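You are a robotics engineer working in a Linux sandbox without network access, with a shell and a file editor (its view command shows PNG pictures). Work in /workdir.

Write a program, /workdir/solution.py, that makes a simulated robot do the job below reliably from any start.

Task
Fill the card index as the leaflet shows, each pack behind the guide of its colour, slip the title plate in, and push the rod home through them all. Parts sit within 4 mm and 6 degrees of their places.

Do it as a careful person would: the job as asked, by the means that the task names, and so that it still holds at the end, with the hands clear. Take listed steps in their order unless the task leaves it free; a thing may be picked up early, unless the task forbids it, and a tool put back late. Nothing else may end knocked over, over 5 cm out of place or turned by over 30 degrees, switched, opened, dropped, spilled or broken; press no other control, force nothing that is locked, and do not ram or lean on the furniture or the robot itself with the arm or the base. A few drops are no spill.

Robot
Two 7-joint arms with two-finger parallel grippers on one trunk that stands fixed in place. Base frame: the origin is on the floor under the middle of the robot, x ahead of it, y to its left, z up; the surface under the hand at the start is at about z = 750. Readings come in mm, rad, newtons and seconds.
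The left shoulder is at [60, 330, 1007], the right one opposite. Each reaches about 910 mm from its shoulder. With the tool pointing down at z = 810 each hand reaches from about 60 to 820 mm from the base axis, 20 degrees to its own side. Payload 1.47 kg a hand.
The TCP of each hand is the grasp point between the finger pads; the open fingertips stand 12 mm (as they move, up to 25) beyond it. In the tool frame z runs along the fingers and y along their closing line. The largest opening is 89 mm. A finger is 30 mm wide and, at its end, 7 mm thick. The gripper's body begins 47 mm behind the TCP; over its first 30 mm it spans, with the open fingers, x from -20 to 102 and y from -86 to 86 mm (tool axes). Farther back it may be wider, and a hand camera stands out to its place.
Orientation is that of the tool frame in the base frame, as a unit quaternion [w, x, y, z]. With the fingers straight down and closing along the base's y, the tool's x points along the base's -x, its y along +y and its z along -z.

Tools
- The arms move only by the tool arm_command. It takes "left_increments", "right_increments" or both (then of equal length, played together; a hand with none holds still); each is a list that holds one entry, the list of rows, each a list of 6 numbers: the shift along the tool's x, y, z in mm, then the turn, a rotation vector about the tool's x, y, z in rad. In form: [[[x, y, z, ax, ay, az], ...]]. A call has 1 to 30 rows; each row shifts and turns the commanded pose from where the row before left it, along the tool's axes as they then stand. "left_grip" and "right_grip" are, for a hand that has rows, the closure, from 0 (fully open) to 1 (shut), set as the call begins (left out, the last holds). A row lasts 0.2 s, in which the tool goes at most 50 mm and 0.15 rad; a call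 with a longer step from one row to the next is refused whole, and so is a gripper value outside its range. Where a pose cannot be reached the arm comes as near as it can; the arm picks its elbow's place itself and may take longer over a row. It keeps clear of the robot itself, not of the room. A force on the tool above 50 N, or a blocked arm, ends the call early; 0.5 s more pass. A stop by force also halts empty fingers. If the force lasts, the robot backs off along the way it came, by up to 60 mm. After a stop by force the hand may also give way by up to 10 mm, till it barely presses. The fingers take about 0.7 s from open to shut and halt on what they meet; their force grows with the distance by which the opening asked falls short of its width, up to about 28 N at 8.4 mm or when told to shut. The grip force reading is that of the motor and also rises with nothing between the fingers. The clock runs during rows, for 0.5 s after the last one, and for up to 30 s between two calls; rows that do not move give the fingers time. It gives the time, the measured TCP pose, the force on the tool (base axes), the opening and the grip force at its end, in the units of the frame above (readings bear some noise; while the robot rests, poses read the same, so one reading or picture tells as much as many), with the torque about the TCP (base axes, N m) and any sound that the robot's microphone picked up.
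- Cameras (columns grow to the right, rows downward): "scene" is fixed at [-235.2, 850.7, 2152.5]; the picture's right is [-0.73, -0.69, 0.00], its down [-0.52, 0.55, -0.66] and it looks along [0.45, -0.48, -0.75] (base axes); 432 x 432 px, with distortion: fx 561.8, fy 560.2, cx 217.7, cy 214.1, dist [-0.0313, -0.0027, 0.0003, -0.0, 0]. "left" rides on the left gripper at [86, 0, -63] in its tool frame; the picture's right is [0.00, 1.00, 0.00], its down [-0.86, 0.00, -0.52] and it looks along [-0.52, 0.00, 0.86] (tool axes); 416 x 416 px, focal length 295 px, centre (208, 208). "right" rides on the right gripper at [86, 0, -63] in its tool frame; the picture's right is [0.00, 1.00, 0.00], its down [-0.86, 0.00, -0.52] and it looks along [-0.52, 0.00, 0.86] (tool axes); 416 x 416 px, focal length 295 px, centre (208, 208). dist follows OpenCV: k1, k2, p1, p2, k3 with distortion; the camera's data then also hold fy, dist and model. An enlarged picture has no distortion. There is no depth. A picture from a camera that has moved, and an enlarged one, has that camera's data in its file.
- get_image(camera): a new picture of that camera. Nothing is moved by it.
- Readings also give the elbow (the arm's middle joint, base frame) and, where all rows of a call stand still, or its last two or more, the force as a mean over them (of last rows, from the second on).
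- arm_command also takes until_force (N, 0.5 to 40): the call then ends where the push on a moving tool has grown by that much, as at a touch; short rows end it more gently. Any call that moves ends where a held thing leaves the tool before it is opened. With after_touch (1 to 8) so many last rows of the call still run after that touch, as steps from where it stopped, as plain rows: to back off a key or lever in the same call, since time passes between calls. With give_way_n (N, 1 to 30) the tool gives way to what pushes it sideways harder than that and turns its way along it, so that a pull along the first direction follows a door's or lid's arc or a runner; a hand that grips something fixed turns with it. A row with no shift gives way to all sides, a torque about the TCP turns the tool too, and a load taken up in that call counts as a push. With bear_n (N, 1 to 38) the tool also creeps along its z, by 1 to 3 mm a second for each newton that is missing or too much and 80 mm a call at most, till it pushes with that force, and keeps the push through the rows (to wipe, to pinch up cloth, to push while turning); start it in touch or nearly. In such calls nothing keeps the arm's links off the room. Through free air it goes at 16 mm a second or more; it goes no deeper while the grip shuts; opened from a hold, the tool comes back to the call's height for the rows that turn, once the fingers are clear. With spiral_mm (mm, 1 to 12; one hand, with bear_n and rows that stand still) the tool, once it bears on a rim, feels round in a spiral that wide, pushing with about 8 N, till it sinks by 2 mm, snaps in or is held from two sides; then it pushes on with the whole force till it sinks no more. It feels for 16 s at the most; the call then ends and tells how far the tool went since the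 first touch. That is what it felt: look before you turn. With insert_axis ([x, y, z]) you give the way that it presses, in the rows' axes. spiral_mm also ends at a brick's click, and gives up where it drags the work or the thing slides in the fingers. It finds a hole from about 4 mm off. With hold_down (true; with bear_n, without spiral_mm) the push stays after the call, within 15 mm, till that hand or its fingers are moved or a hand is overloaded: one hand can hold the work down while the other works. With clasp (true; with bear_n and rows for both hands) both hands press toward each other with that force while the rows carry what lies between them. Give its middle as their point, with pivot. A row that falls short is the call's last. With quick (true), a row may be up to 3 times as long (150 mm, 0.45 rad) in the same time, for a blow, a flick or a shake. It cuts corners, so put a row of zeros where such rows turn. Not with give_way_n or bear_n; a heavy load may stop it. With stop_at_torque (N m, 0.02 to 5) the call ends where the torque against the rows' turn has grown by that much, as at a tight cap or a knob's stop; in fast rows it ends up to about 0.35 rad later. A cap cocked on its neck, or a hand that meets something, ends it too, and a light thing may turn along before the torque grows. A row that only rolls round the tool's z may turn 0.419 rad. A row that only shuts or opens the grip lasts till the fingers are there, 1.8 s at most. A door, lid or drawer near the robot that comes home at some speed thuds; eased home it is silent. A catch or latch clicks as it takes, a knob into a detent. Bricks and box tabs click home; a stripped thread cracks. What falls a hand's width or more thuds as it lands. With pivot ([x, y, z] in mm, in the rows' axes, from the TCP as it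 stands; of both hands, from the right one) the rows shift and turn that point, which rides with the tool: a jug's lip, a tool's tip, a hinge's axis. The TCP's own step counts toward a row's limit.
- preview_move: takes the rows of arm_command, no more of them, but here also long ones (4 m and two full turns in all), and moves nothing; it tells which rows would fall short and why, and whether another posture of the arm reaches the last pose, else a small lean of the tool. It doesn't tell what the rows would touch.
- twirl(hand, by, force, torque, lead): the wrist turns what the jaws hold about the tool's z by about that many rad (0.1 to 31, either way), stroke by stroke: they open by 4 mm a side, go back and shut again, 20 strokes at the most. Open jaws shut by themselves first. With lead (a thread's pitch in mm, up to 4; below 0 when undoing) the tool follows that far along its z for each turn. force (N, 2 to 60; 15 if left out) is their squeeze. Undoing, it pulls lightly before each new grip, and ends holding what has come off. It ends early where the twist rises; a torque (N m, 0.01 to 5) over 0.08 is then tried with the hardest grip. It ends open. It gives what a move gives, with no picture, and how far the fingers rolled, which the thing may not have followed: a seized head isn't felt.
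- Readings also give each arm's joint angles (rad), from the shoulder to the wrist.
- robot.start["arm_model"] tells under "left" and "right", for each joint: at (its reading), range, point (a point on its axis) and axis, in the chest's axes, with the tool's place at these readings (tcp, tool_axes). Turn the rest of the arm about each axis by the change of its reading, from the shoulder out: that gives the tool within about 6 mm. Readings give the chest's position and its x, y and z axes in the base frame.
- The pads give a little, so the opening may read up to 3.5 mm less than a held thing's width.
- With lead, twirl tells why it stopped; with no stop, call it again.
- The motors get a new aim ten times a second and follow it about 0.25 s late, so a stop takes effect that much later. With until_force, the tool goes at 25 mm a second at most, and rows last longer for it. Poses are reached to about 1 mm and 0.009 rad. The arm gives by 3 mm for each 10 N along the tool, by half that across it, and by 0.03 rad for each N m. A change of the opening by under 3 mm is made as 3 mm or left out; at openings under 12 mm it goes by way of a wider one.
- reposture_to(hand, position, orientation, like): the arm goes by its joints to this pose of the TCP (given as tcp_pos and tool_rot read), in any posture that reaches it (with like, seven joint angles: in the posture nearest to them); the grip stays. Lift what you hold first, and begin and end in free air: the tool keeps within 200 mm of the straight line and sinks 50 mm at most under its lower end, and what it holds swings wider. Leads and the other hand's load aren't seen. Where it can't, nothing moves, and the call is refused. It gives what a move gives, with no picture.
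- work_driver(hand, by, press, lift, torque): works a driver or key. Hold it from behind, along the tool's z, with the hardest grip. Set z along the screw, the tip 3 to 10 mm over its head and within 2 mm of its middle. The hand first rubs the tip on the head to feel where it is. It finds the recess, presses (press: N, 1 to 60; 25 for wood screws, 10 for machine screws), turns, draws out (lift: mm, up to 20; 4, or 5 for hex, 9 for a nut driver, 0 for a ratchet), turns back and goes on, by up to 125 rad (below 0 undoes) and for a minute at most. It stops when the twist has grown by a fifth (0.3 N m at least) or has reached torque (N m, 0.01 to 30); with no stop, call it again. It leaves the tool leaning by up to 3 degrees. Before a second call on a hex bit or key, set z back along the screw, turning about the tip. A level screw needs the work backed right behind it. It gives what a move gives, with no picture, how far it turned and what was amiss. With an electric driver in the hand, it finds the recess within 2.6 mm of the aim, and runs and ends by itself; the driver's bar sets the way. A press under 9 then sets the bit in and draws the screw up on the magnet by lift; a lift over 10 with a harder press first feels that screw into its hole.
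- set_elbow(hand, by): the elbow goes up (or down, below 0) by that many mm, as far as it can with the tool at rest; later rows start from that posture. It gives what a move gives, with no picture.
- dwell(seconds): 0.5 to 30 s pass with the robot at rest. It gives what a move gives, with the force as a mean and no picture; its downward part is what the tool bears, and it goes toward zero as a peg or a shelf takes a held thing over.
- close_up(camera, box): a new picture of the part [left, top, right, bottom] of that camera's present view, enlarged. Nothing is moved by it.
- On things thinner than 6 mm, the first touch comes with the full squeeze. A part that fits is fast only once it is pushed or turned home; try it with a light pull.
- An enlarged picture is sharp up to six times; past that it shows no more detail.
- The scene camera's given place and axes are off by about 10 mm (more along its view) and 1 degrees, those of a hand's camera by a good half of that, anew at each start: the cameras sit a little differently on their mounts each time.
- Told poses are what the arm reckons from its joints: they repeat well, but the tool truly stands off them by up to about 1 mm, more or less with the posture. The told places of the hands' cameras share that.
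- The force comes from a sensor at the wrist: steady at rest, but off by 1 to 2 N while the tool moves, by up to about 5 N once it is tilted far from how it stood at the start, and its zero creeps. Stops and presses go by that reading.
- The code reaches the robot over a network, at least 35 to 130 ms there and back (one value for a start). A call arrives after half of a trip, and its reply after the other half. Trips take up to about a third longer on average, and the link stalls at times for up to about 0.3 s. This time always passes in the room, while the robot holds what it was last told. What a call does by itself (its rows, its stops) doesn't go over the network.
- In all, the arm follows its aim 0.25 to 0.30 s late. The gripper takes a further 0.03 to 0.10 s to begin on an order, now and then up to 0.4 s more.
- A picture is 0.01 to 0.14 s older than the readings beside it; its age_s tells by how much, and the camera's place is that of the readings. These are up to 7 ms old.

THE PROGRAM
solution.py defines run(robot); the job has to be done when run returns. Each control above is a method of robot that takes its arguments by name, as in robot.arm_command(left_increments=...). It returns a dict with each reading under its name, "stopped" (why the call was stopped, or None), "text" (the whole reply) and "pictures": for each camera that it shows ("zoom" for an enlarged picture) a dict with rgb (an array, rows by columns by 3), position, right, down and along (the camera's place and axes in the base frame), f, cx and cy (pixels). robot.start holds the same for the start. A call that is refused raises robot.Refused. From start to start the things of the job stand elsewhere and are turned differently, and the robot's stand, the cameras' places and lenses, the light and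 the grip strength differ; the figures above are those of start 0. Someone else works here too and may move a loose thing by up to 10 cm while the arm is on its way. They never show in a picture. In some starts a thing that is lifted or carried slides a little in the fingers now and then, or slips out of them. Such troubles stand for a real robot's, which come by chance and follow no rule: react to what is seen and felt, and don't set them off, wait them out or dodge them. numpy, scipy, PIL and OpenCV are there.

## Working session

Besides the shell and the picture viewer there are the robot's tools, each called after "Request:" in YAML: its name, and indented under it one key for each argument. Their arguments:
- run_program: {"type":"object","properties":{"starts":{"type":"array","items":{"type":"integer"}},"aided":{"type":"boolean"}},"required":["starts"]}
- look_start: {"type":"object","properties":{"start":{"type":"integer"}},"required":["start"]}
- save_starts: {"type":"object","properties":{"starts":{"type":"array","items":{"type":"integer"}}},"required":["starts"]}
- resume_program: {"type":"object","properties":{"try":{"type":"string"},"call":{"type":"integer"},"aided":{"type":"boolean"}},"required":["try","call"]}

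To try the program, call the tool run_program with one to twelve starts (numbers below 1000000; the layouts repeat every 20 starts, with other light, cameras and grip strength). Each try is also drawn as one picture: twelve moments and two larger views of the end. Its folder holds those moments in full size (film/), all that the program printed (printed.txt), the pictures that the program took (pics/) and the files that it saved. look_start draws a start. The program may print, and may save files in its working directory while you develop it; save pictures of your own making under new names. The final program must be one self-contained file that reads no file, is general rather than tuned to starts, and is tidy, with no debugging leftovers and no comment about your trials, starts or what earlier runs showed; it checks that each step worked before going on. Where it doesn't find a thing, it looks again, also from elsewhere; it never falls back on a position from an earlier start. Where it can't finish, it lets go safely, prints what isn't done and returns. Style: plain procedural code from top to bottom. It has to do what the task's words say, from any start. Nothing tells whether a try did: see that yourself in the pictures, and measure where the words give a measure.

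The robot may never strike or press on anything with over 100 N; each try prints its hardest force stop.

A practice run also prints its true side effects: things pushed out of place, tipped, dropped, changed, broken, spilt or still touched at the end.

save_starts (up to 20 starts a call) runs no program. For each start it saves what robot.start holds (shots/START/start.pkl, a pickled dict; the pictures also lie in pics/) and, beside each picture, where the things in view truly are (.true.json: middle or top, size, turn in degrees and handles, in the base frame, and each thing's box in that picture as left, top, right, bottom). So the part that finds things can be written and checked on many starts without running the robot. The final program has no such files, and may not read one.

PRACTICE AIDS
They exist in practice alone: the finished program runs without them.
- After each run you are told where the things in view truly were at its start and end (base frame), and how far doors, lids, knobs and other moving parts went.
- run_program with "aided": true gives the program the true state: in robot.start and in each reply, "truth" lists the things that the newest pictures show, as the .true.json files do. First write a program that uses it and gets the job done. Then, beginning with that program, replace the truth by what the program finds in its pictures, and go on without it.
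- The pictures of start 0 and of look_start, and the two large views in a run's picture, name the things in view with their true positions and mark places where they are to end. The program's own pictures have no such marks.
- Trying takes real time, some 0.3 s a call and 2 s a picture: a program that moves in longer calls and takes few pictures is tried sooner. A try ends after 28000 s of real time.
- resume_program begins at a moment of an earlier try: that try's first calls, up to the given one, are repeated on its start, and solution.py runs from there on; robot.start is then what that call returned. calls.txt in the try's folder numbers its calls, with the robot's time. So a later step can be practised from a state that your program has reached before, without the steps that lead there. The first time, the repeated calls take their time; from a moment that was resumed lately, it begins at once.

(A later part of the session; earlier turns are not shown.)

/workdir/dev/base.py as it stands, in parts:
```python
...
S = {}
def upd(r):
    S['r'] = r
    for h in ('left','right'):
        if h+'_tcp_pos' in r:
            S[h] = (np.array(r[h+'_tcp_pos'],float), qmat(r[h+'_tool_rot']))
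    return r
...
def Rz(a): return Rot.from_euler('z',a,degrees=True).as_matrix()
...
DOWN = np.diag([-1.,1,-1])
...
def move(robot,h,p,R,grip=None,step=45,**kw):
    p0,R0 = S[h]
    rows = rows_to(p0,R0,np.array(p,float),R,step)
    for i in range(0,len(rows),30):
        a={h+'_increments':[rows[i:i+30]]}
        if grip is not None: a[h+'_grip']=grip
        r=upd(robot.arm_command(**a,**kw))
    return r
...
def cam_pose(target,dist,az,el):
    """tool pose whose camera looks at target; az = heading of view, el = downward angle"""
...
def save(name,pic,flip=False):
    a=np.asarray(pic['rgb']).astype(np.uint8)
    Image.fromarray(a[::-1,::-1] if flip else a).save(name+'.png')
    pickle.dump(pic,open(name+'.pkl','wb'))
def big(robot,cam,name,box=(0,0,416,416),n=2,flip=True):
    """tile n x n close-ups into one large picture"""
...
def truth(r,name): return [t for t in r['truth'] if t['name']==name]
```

View /workdir/runs/005_start10/case_top.png

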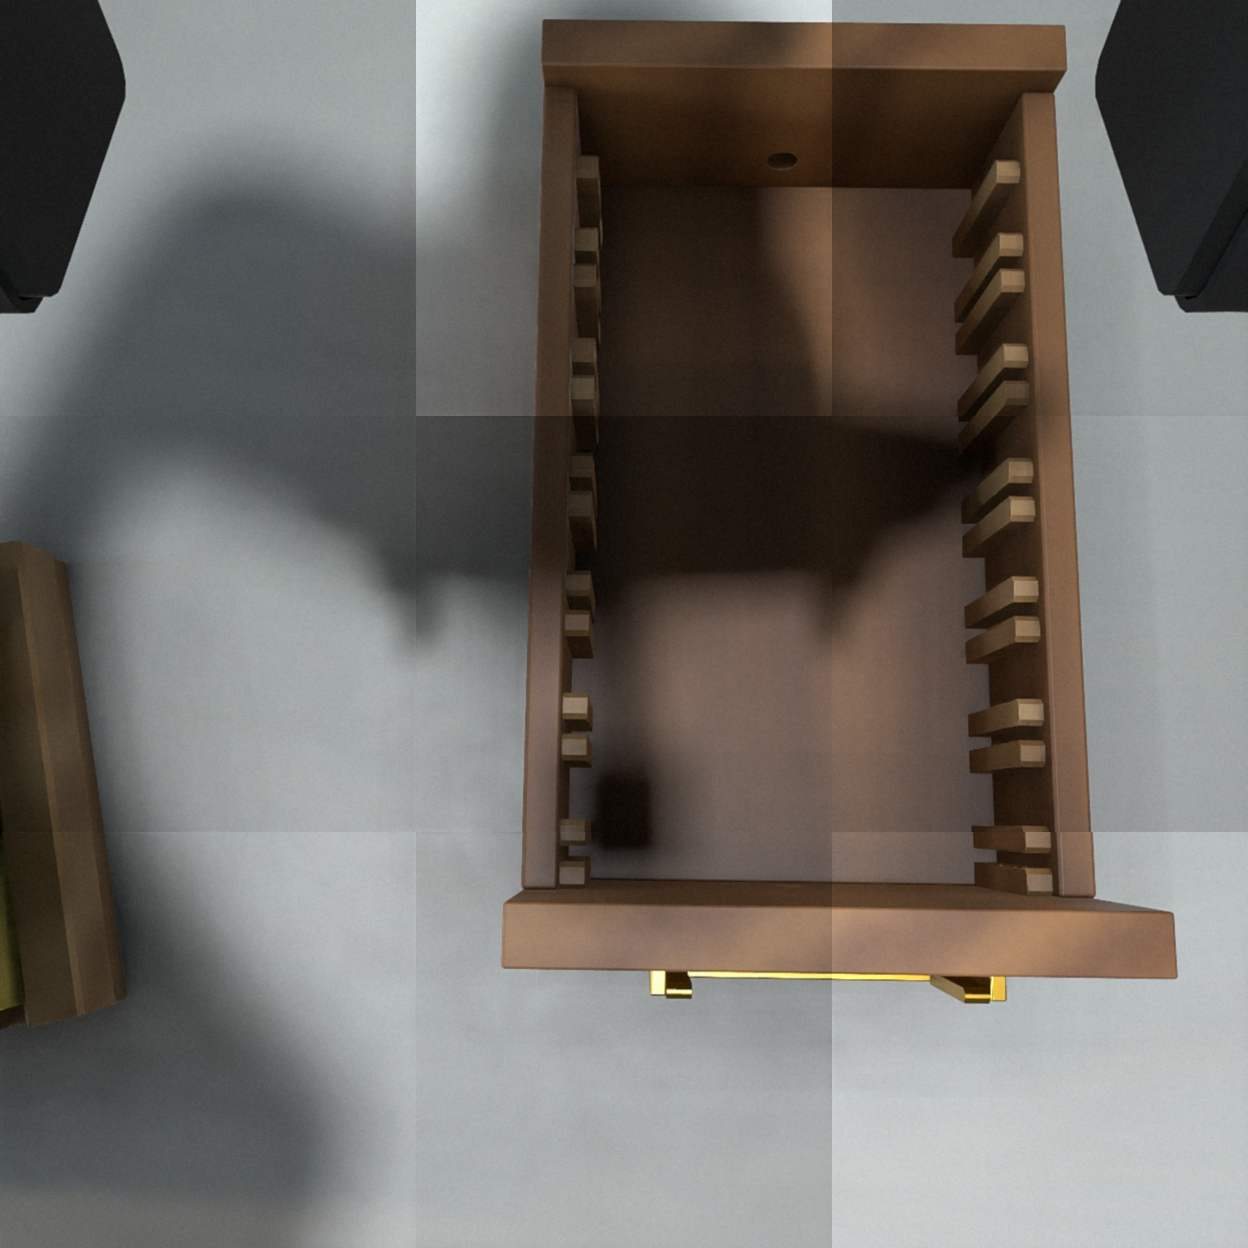

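View /workdir/runs/005_start10/case_front.png

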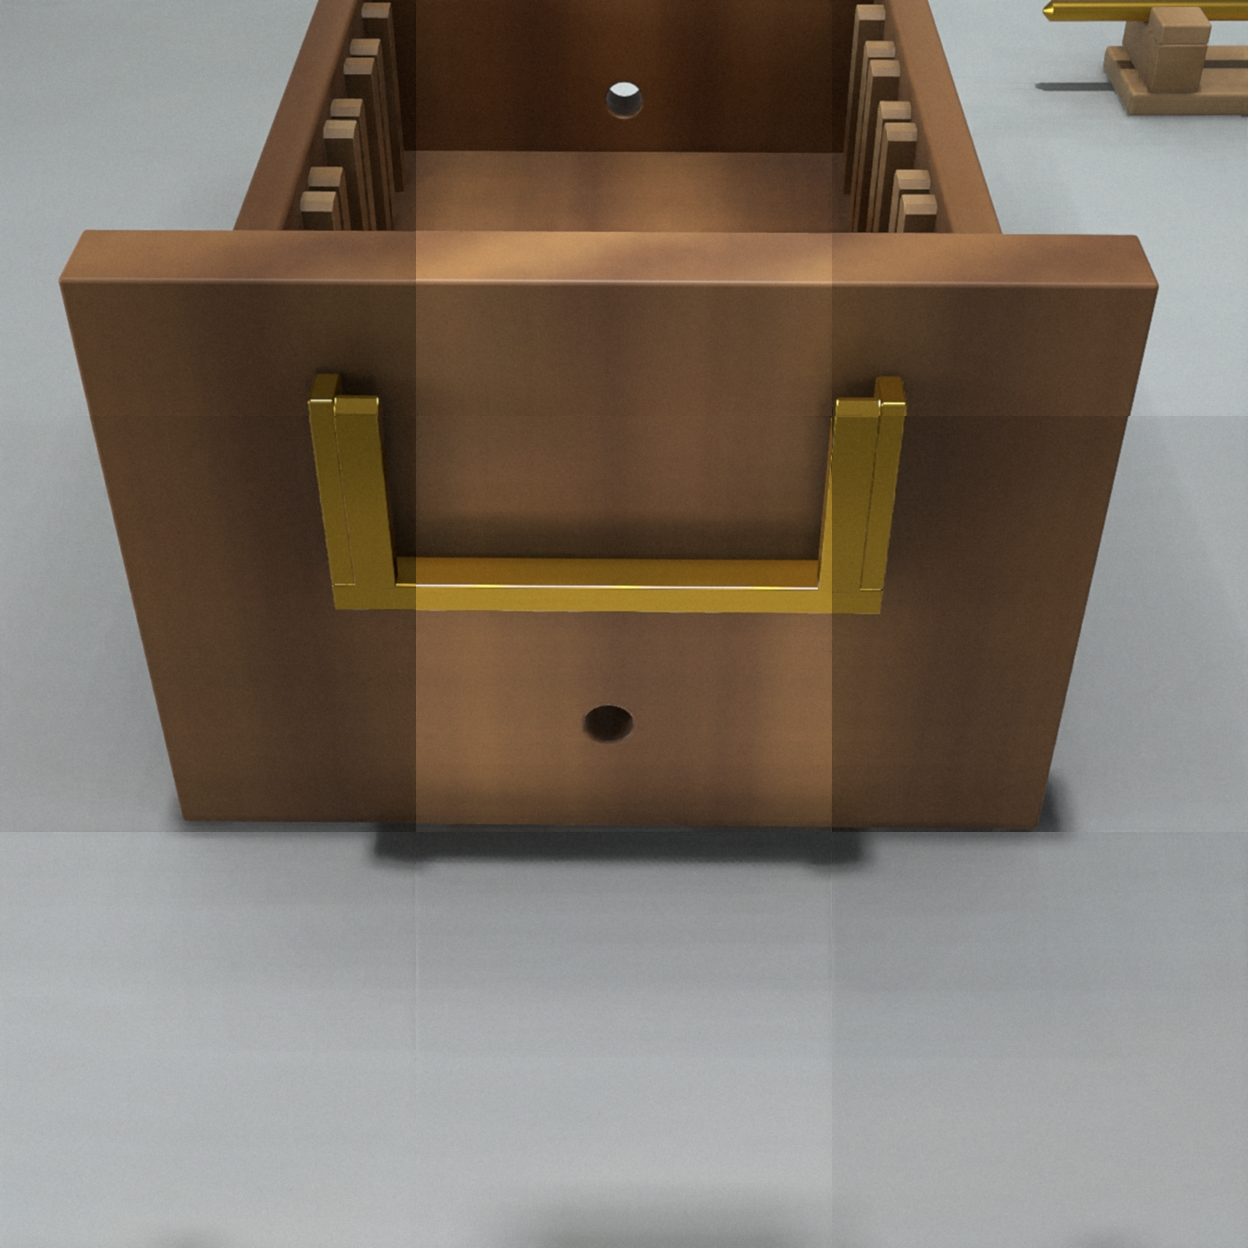

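View /workdir/runs/005_start10/case_front_top.png

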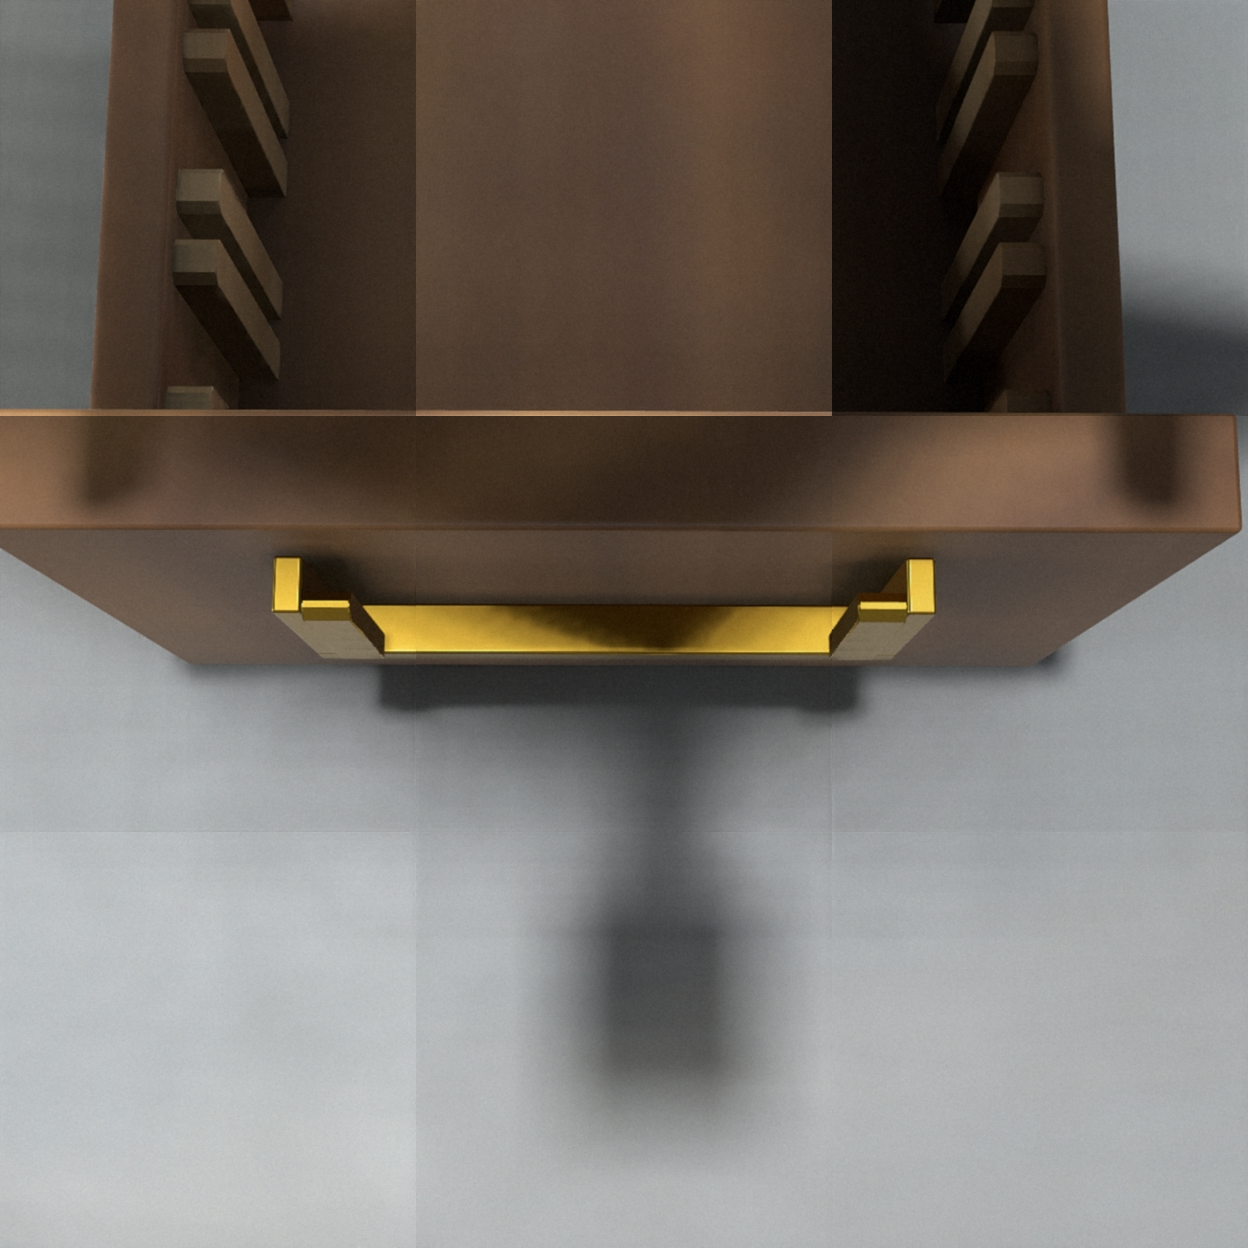

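View /workdir/runs/005_start10/case_side.png

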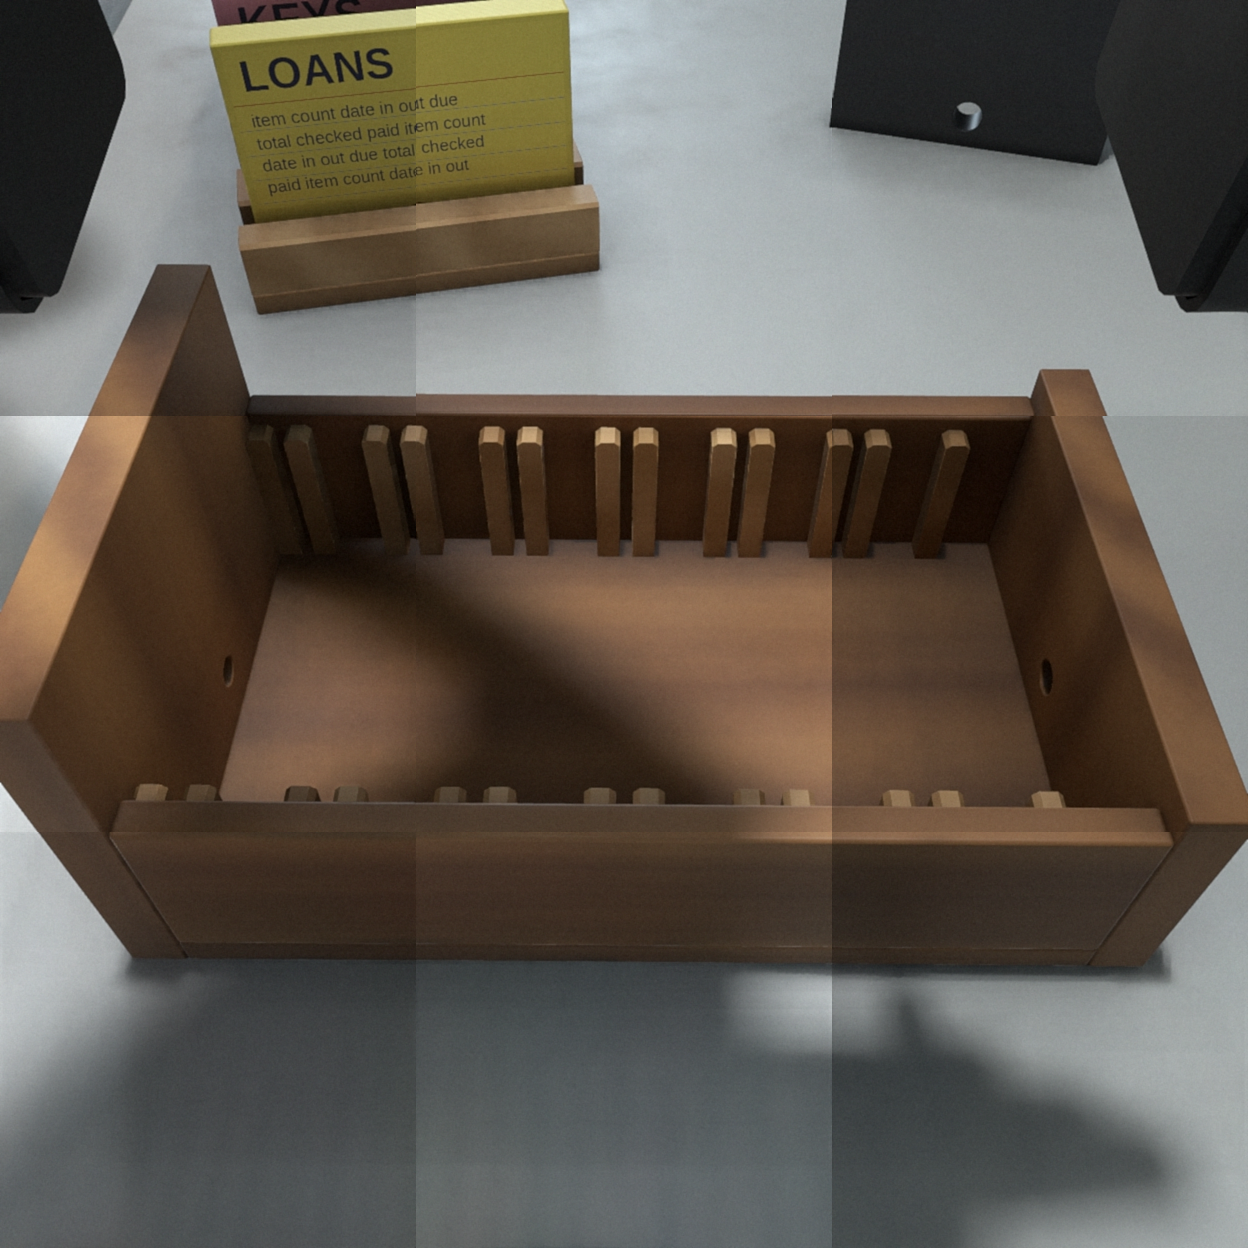

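```bash
cd /workdir && cat dev/base.py > solution.py && cat >> solution.py <<'EOF'

def run(robot):
    upd(robot.start)
    st=robot.start
    rod=truth(st,'brass rod')[0]; C=np.array(rod['centre']); yaw=rod['yaw']
    def look(h,name,T,d,az,el,box=(52,52,364,364),n=3):
        p,R=cam_pose(T,d,az,el); r=move(robot,h,p,R); print(name,r['stopped'],p.round(1),r[h+'_tcp_pos'],r[h+'_joint angles'])
        big(robot,h,name,box,n)
    move(robot,'left',[400,350,1100],DOWN)
    look('right','rod_top',C,270,yaw,80)
    look('right','rod_side',C,270,yaw,45)
    g=truth(st,'tab guide'); G=np.mean([x['centre'] for x in g],0); gy=g[0]['yaw']
    look('right','sorter_top',G+Rz(gy)@[0,16,0],290,gy,80)
    look('right','sorter_side',G+Rz(gy)@[0,16,0],290,gy,50)
    look('right','sorter_end',G+Rz(gy)@[0,40,0],290,gy-70,50)
    g=truth(st,'index pack'); G=np.mean([x['centre'] for x in g],0); gy=g[0]['yaw']
    look('left','rack_top',G,290,gy,80)
    look('left','rack_side',G,290,gy,45)
    g=truth(st,'back stop'); G=np.mean([x['centre'] for x in g],0); gy=g[0]['yaw']
    look('left','stop',G,250,gy+30,50,(104,104,312,312),2)
    print(sorted(set(t['name'] for t in S['r']['truth'])))
    for t in S['r']['truth']:
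        if 'guide s' in t['name'] or t['name'] not in ('index pack','tab guide'): print(t)
EOF
```

```text
(no output)
```

Request:
run_program:
  starts: [16]
  aided: true

```text
start 16: the program ran to its end; ended at 37 s after 76 calls; force stops 0; side effects: none; picture: runs/006_start16/film.png
truly, at the start (base frame, mm): index case middle [522.0, 62.0, 794.0], turned -4.0 degrees; index pack middle [521.0, 416.0, 795.0], turned 4.0 degrees; tab guide middle [427.0, -314.0, 805.0], turned 4.0 degrees; index pack middle [529.0, 309.0, 795.0], turned 4.0 degrees; tab guide middle [420.0, -218.0, 805.0], turned 4.0 degrees; index pack middle [516.0, 488.0, 795.0], turned 4.0 degrees; tab guide middle [430.0, -345.0, 805.0], turned 4.0 degrees; index pack middle [526.0, 345.0, 795.0], turned 4.0 degrees; tab guide middle [418.0, -186.0, 805.0], turned 4.0 degrees; index pack middle [518.0, 452.0, 795.0], turned 4.0 degrees; tab guide middle [425.0, -282.0, 805.0], turned 4.0 degrees; index pack middle [524.0, 381.0, 795.0], turned 4.0 degrees; tab guide middle [423.0, -250.0, 805.0], turned 4.0 degrees; back stop middle [697.0, 244.0, 785.0], turned -37.0 degrees; title plate middle [416.0, -154.0, 778.0], turned 4.0 degrees; brass rod middle [703.0, -324.0, 770.0], turned 16.0 degrees
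truly, at the end (base frame, mm): index case middle [522.0, 62.0, 794.0], turned -4.0 degrees; index pack middle [521.0, 416.0, 795.0], turned 4.0 degrees; tab guide middle [427.0, -314.0, 805.0], turned 4.0 degrees; index pack middle [529.0, 309.0, 795.0], turned 4.0 degrees; tab guide middle [420.0, -218.0, 805.0], turned 4.0 degrees; index pack middle [516.0, 488.0, 795.0], turned 4.0 degrees; tab guide middle [430.0, -345.0, 805.0], turned 4.0 degrees; index pack middle [526.0, 345.0, 795.0], turned 4.0 degrees; tab guide middle [418.0, -186.0, 805.0], turned 4.0 degrees; index pack middle [518.0, 452.0, 795.0], turned 4.0 degrees; tab guide middle [425.0, -282.0, 805.0], turned 4.0 degrees; index pack middle [524.0, 381.0, 795.0], turned 4.0 degrees; tab guide middle [423.0, -250.0, 805.0], turned 4.0 degrees; back stop middle [697.0, 244.0, 785.0], turned -37.0 degrees; title plate middle [416.0, -154.0, 778.0], turned 4.0 degrees; brass rod middle [703.0, -324.0, 770.0], turned 16.0 degrees
rod_top None [ 713.2 -321.1  946.1] [666.3, -304.7, 962.0] [2.923, -1.166, -1.808, 0.527, -1.145, 2.117, -3.06]
rod_side None [ 614.3 -349.4  920.4] [613.9, -350.5, 920.5] [1.869, -1.23, -1.426, 1.93, -1.297, 1.356, -2.726]
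sorter_top None [ 429.8 -249.4 1000.8] [430.4, -249.3, 1000.4] [2.016, -0.96, -1.292, 1.874, -0.642, 1.874, -2.313]
sorter_side stopped in row 4 (right hand): the arm was blocked (forearm on something outside); the commanded pose is now the measured one [ 331.2 -256.3  978.2] [349.2, -251.5, 984.0] [1.555, -1.22, -0.846, 2.503, -0.834, 1.632, -2.128]
sorter_end None [ 383.7 -142.1  978.2] [383.7, -139.9, 979.4] [1.663, -0.525, -0.894, 2.288, -0.559, 1.311, -0.967]
rack_top None [529.5 399.  990.8] [529.6, 400.6, 991.2] [2.162, -0.579, -1.997, 1.506, -0.433, 1.756, -2.873]
rack_side None [416.1 391.1 959.5] [416.0, 389.6, 959.6] [0.789, -0.85, -0.846, 2.594, -0.75, 1.037, -2.658]
stop None [631.5 252.  927.5] [630.9, 252.2, 925.8] [2.316, -0.574, -1.988, 1.81, -0.651, 1.009, -2.71]
['back stop', 'brass rod', 'index case', 'index pack', 'tab guide', 'title plate']
{'name': 'index case', 'centre': [522.0, 62.0, 794.0], 'size': [123.0, 220.0, 88.0], 'yaw': -4.0, 'tilt': 0, 'foot_top_z': [750.0, 838.0]}
{'name': 'back stop', 'centre': [697.0, 244.0, 785.0], 'size': [105.0, 14.0, 70.0], 'yaw': -37.0, 'tilt': 0, 'foot_top_z': [750.0, 820.0]}
{'name': 'title plate', 'centre': [416.0, -154.0, 778.0], 'size': [60.0, 2.0, 40.0], 'yaw': 4.0, 'tilt': 0, 'foot_top_z': [758.0, 798.0]}
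{'name': 'brass rod', 'centre': [703.0, -324.0, 770.0], 'size': [18.0, 235.0, 18.0], 'yaw': 16.0, 'tilt': 15, 'foot_top_z': [759.0, 781.0]}
```

View /workdir/runs/006_start16/rod_side.png

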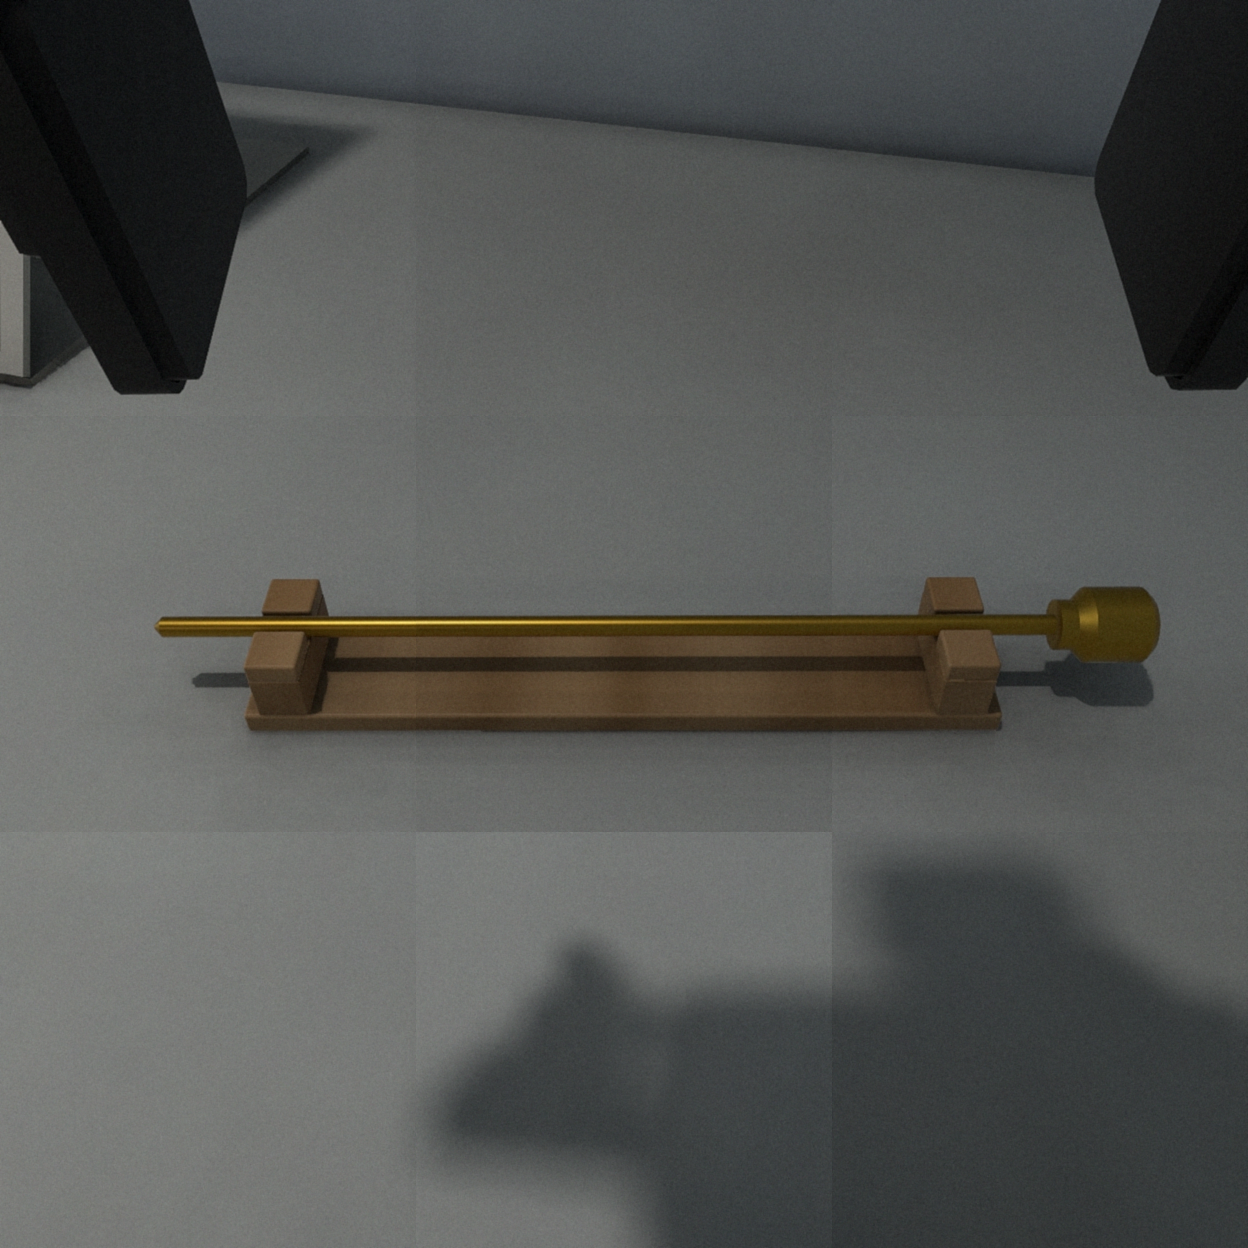

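View /workdir/runs/006_start16/sorter_top.png

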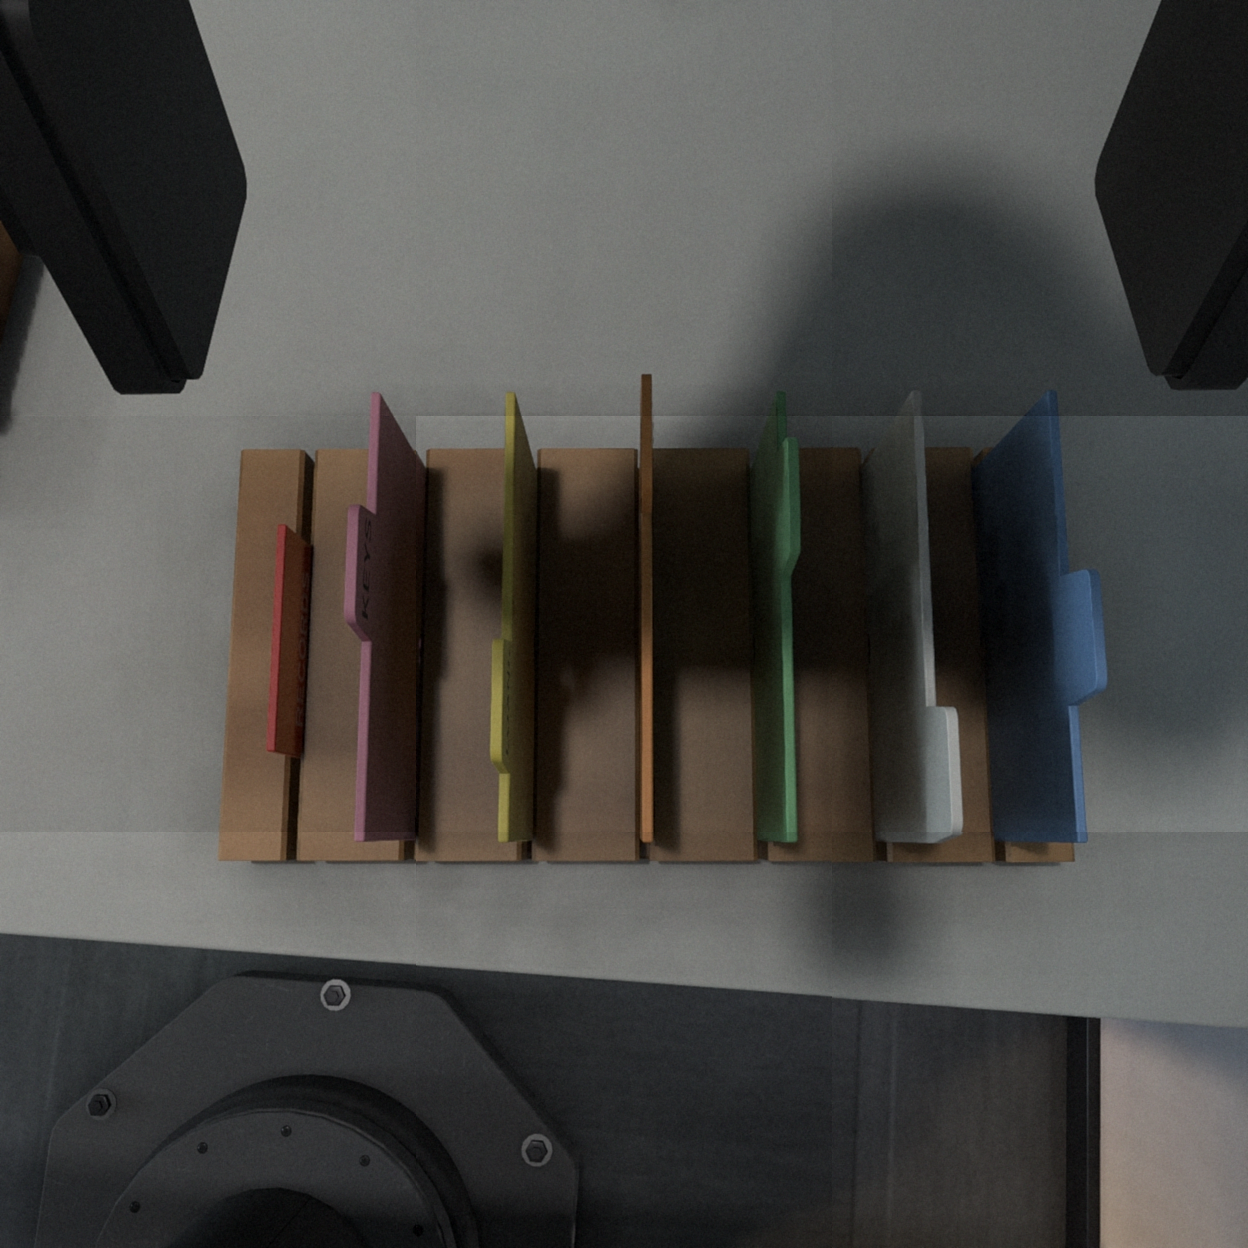

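View /workdir/runs/006_start16/sorter_end.png

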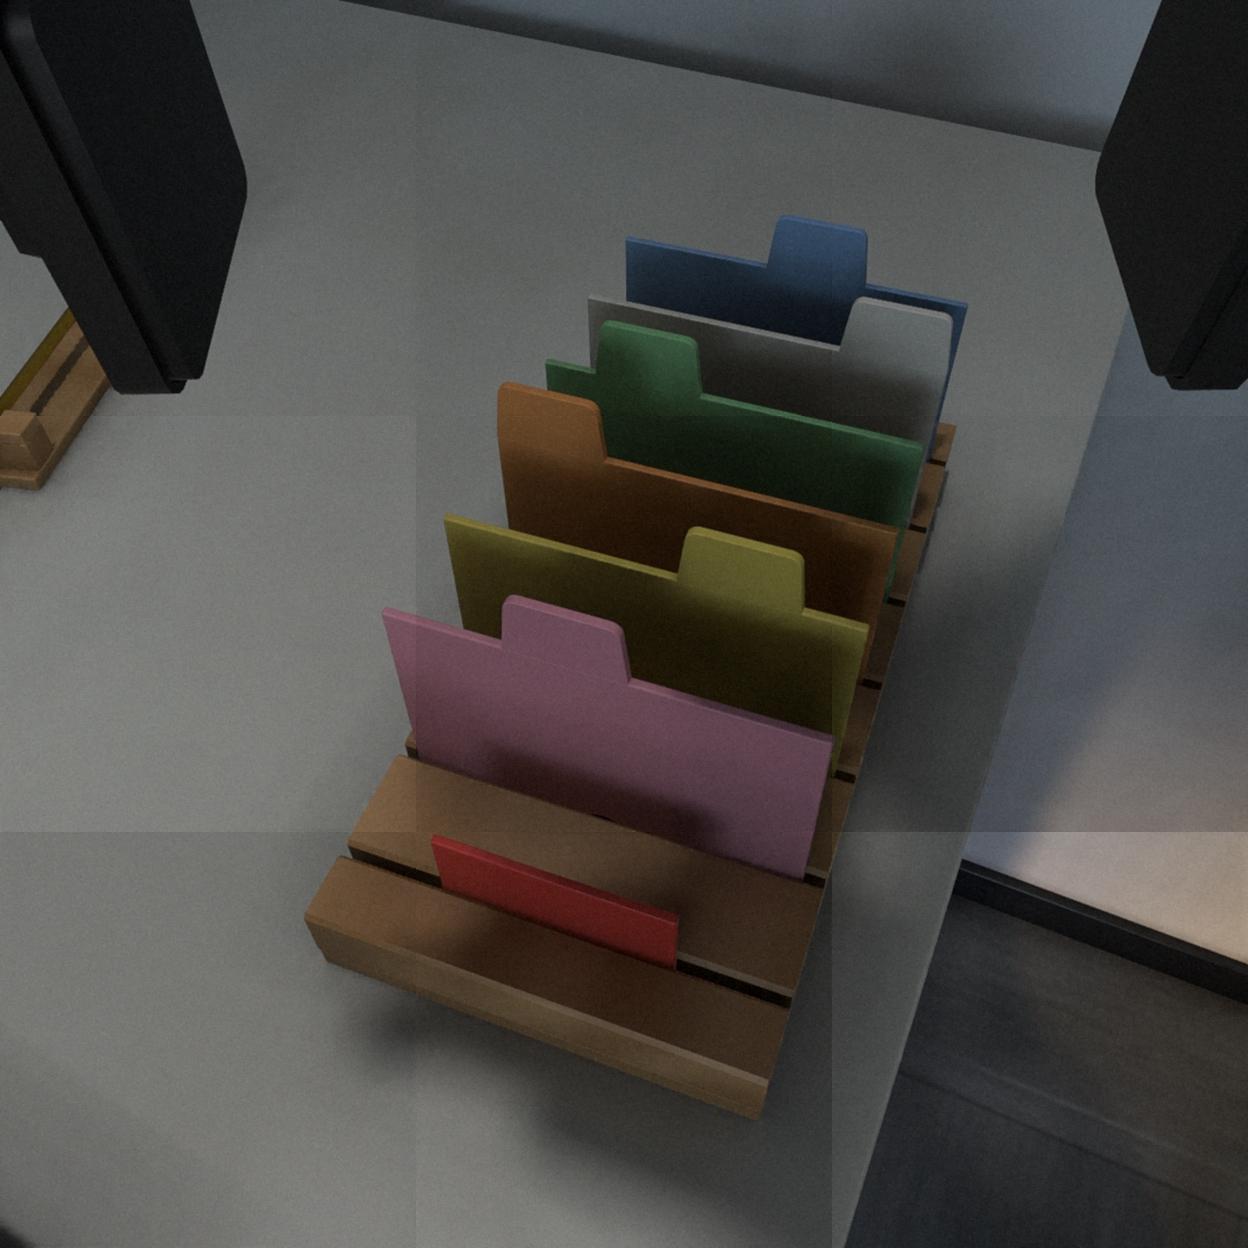

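View /workdir/runs/006_start16/rack_side.png

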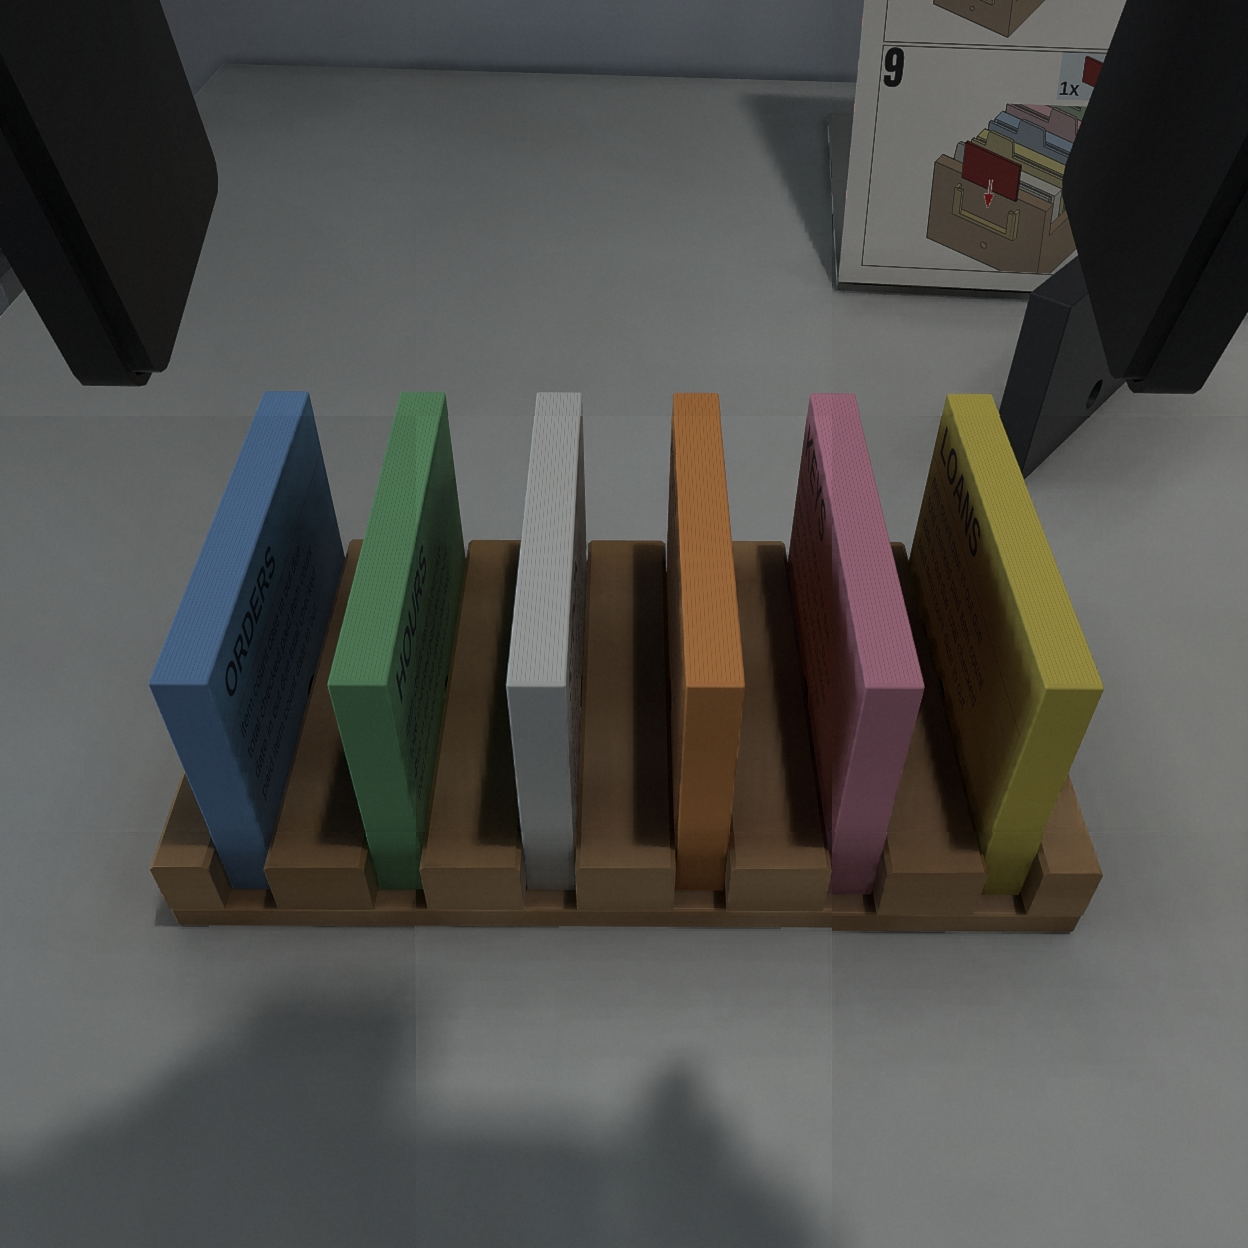

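View /workdir/runs/006_start16/film.png

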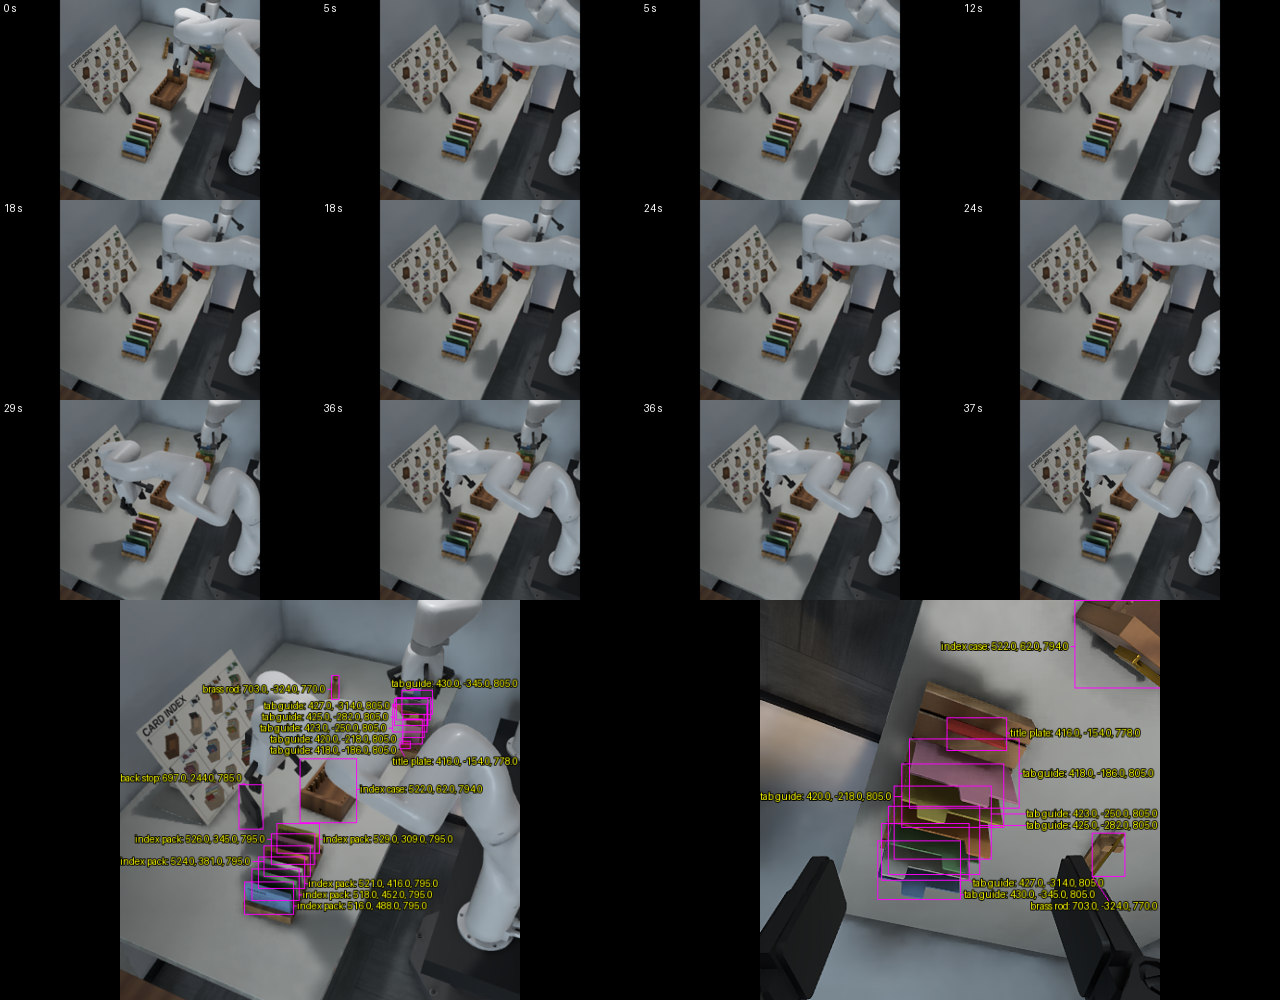

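```bash
cd /workdir && cat > dev/rect.py <<'EOF'
import pickle, numpy as np, cv2
from PIL import Image, ImageDraw
def project(pic,P):
    d=P-pic['position']; z=d@pic['along']; x=d@pic['right']/z; y=d@pic['down']/z
    if 'dist' in pic:
        k1,k2,p1,p2,k3=pic['dist']; r2=x*x+y*y; k=1+k1*r2+k2*r2**2+k3*r2**3
        x,y=x*k+2*p1*x*y+p2*(r2+2*x*x), y*k+p1*(r2+2*y*y)+2*p2*x*y
    return pic['f']*x+pic['cx'], pic.get('fy',pic['f'])*y+pic['cy']
if __name__=='__main__':
    s_=4.0
    X,Y=np.meshgrid(np.arange(1400,0,-s_),np.arange(900,-900,-s_),indexing='ij')
    P=np.stack([X,Y,750+0*X],-1)
    M=Image.new('RGB',(450*4,350*5))
    for s in range(20):
        st=pickle.load(open(f'shots/{s}/start.pkl','rb')); pic=st['pictures']['scene']
        u,v=project(pic,P)
        im=Image.fromarray(cv2.remap(pic['rgb'],u.astype('f4'),v.astype('f4'),cv2.INTER_LINEAR))
        d=ImageDraw.Draw(im)
        for x in range(200,1400,200): d.line([0,(1400-x)/s_,450,(1400-x)/s_],fill=(0,255,255) if x==600 else (0,110,110))
        for y in range(-800,900,200): d.line([(900-y)/s_,0,(900-y)/s_,350],fill=(0,255,255) if y==0 else (0,110,110))
        d.text((5,5),str(s),fill=(255,255,0))
        M.paste(im,((s%4)*450,(s//4)*350))
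        print(s,[(c,st['pictures'][c]['f'],st['pictures'][c]['cx'],st['pictures'][c].get('dist')) for c in ('left','right')])
    M.save('v/rect.png')
EOF
python3 dev/rect.py
```

```text
0 [('left', 294.7, 208.0, None), ('right', 294.7, 208.0, None)]
1 [('left', 294.7, 208.0, None), ('right', 294.7, 208.0, None)]
2 [('left', 294.7, 208.0, None), ('right', 294.7, 208.0, None)]
3 [('left', 294.7, 208.0, None), ('right', 294.7, 208.0, None)]
4 [('left', 294.7, 208.0, None), ('right', 294.7, 208.0, None)]
5 [('left', 294.7, 208.0, None), ('right', 294.7, 208.0, None)]
6 [('left', 294.7, 208.0, None), ('right', 294.7, 208.0, None)]
7 [('left', 294.7, 208.0, None), ('right', 294.7, 208.0, None)]
8 [('left', 294.7, 208.0, None), ('right', 294.7, 208.0, None)]
9 [('left', 294.7, 208.0, None), ('right', 294.7, 208.0, None)]
10 [('left', 294.7, 208.0, None), ('right', 294.7, 208.0, None)]
11 [('left', 294.7, 208.0, None), ('right', 294.7, 208.0, None)]
12 [('left', 294.7, 208.0, None), ('right', 294.7, 208.0, None)]
13 [('left', 294.7, 208.0, None), ('right', 294.7, 208.0, None)]
14 [('left', 294.7, 208.0, None), ('right', 294.7, 208.0, None)]
15 [('left', 294.7, 208.0, None), ('right', 294.7, 208.0, None)]
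16 [('left', 294.7, 208.0, None), ('right', 294.7, 208.0, None)]
17 [('left', 294.7, 208.0, None), ('right', 294.7, 208.0, None)]
18 [('left', 294.7, 208.0, None), ('right', 294.7, 208.0, None)]
19 [('left', 294.7, 208.0, None), ('right', 294.7, 208.0, None)]
```

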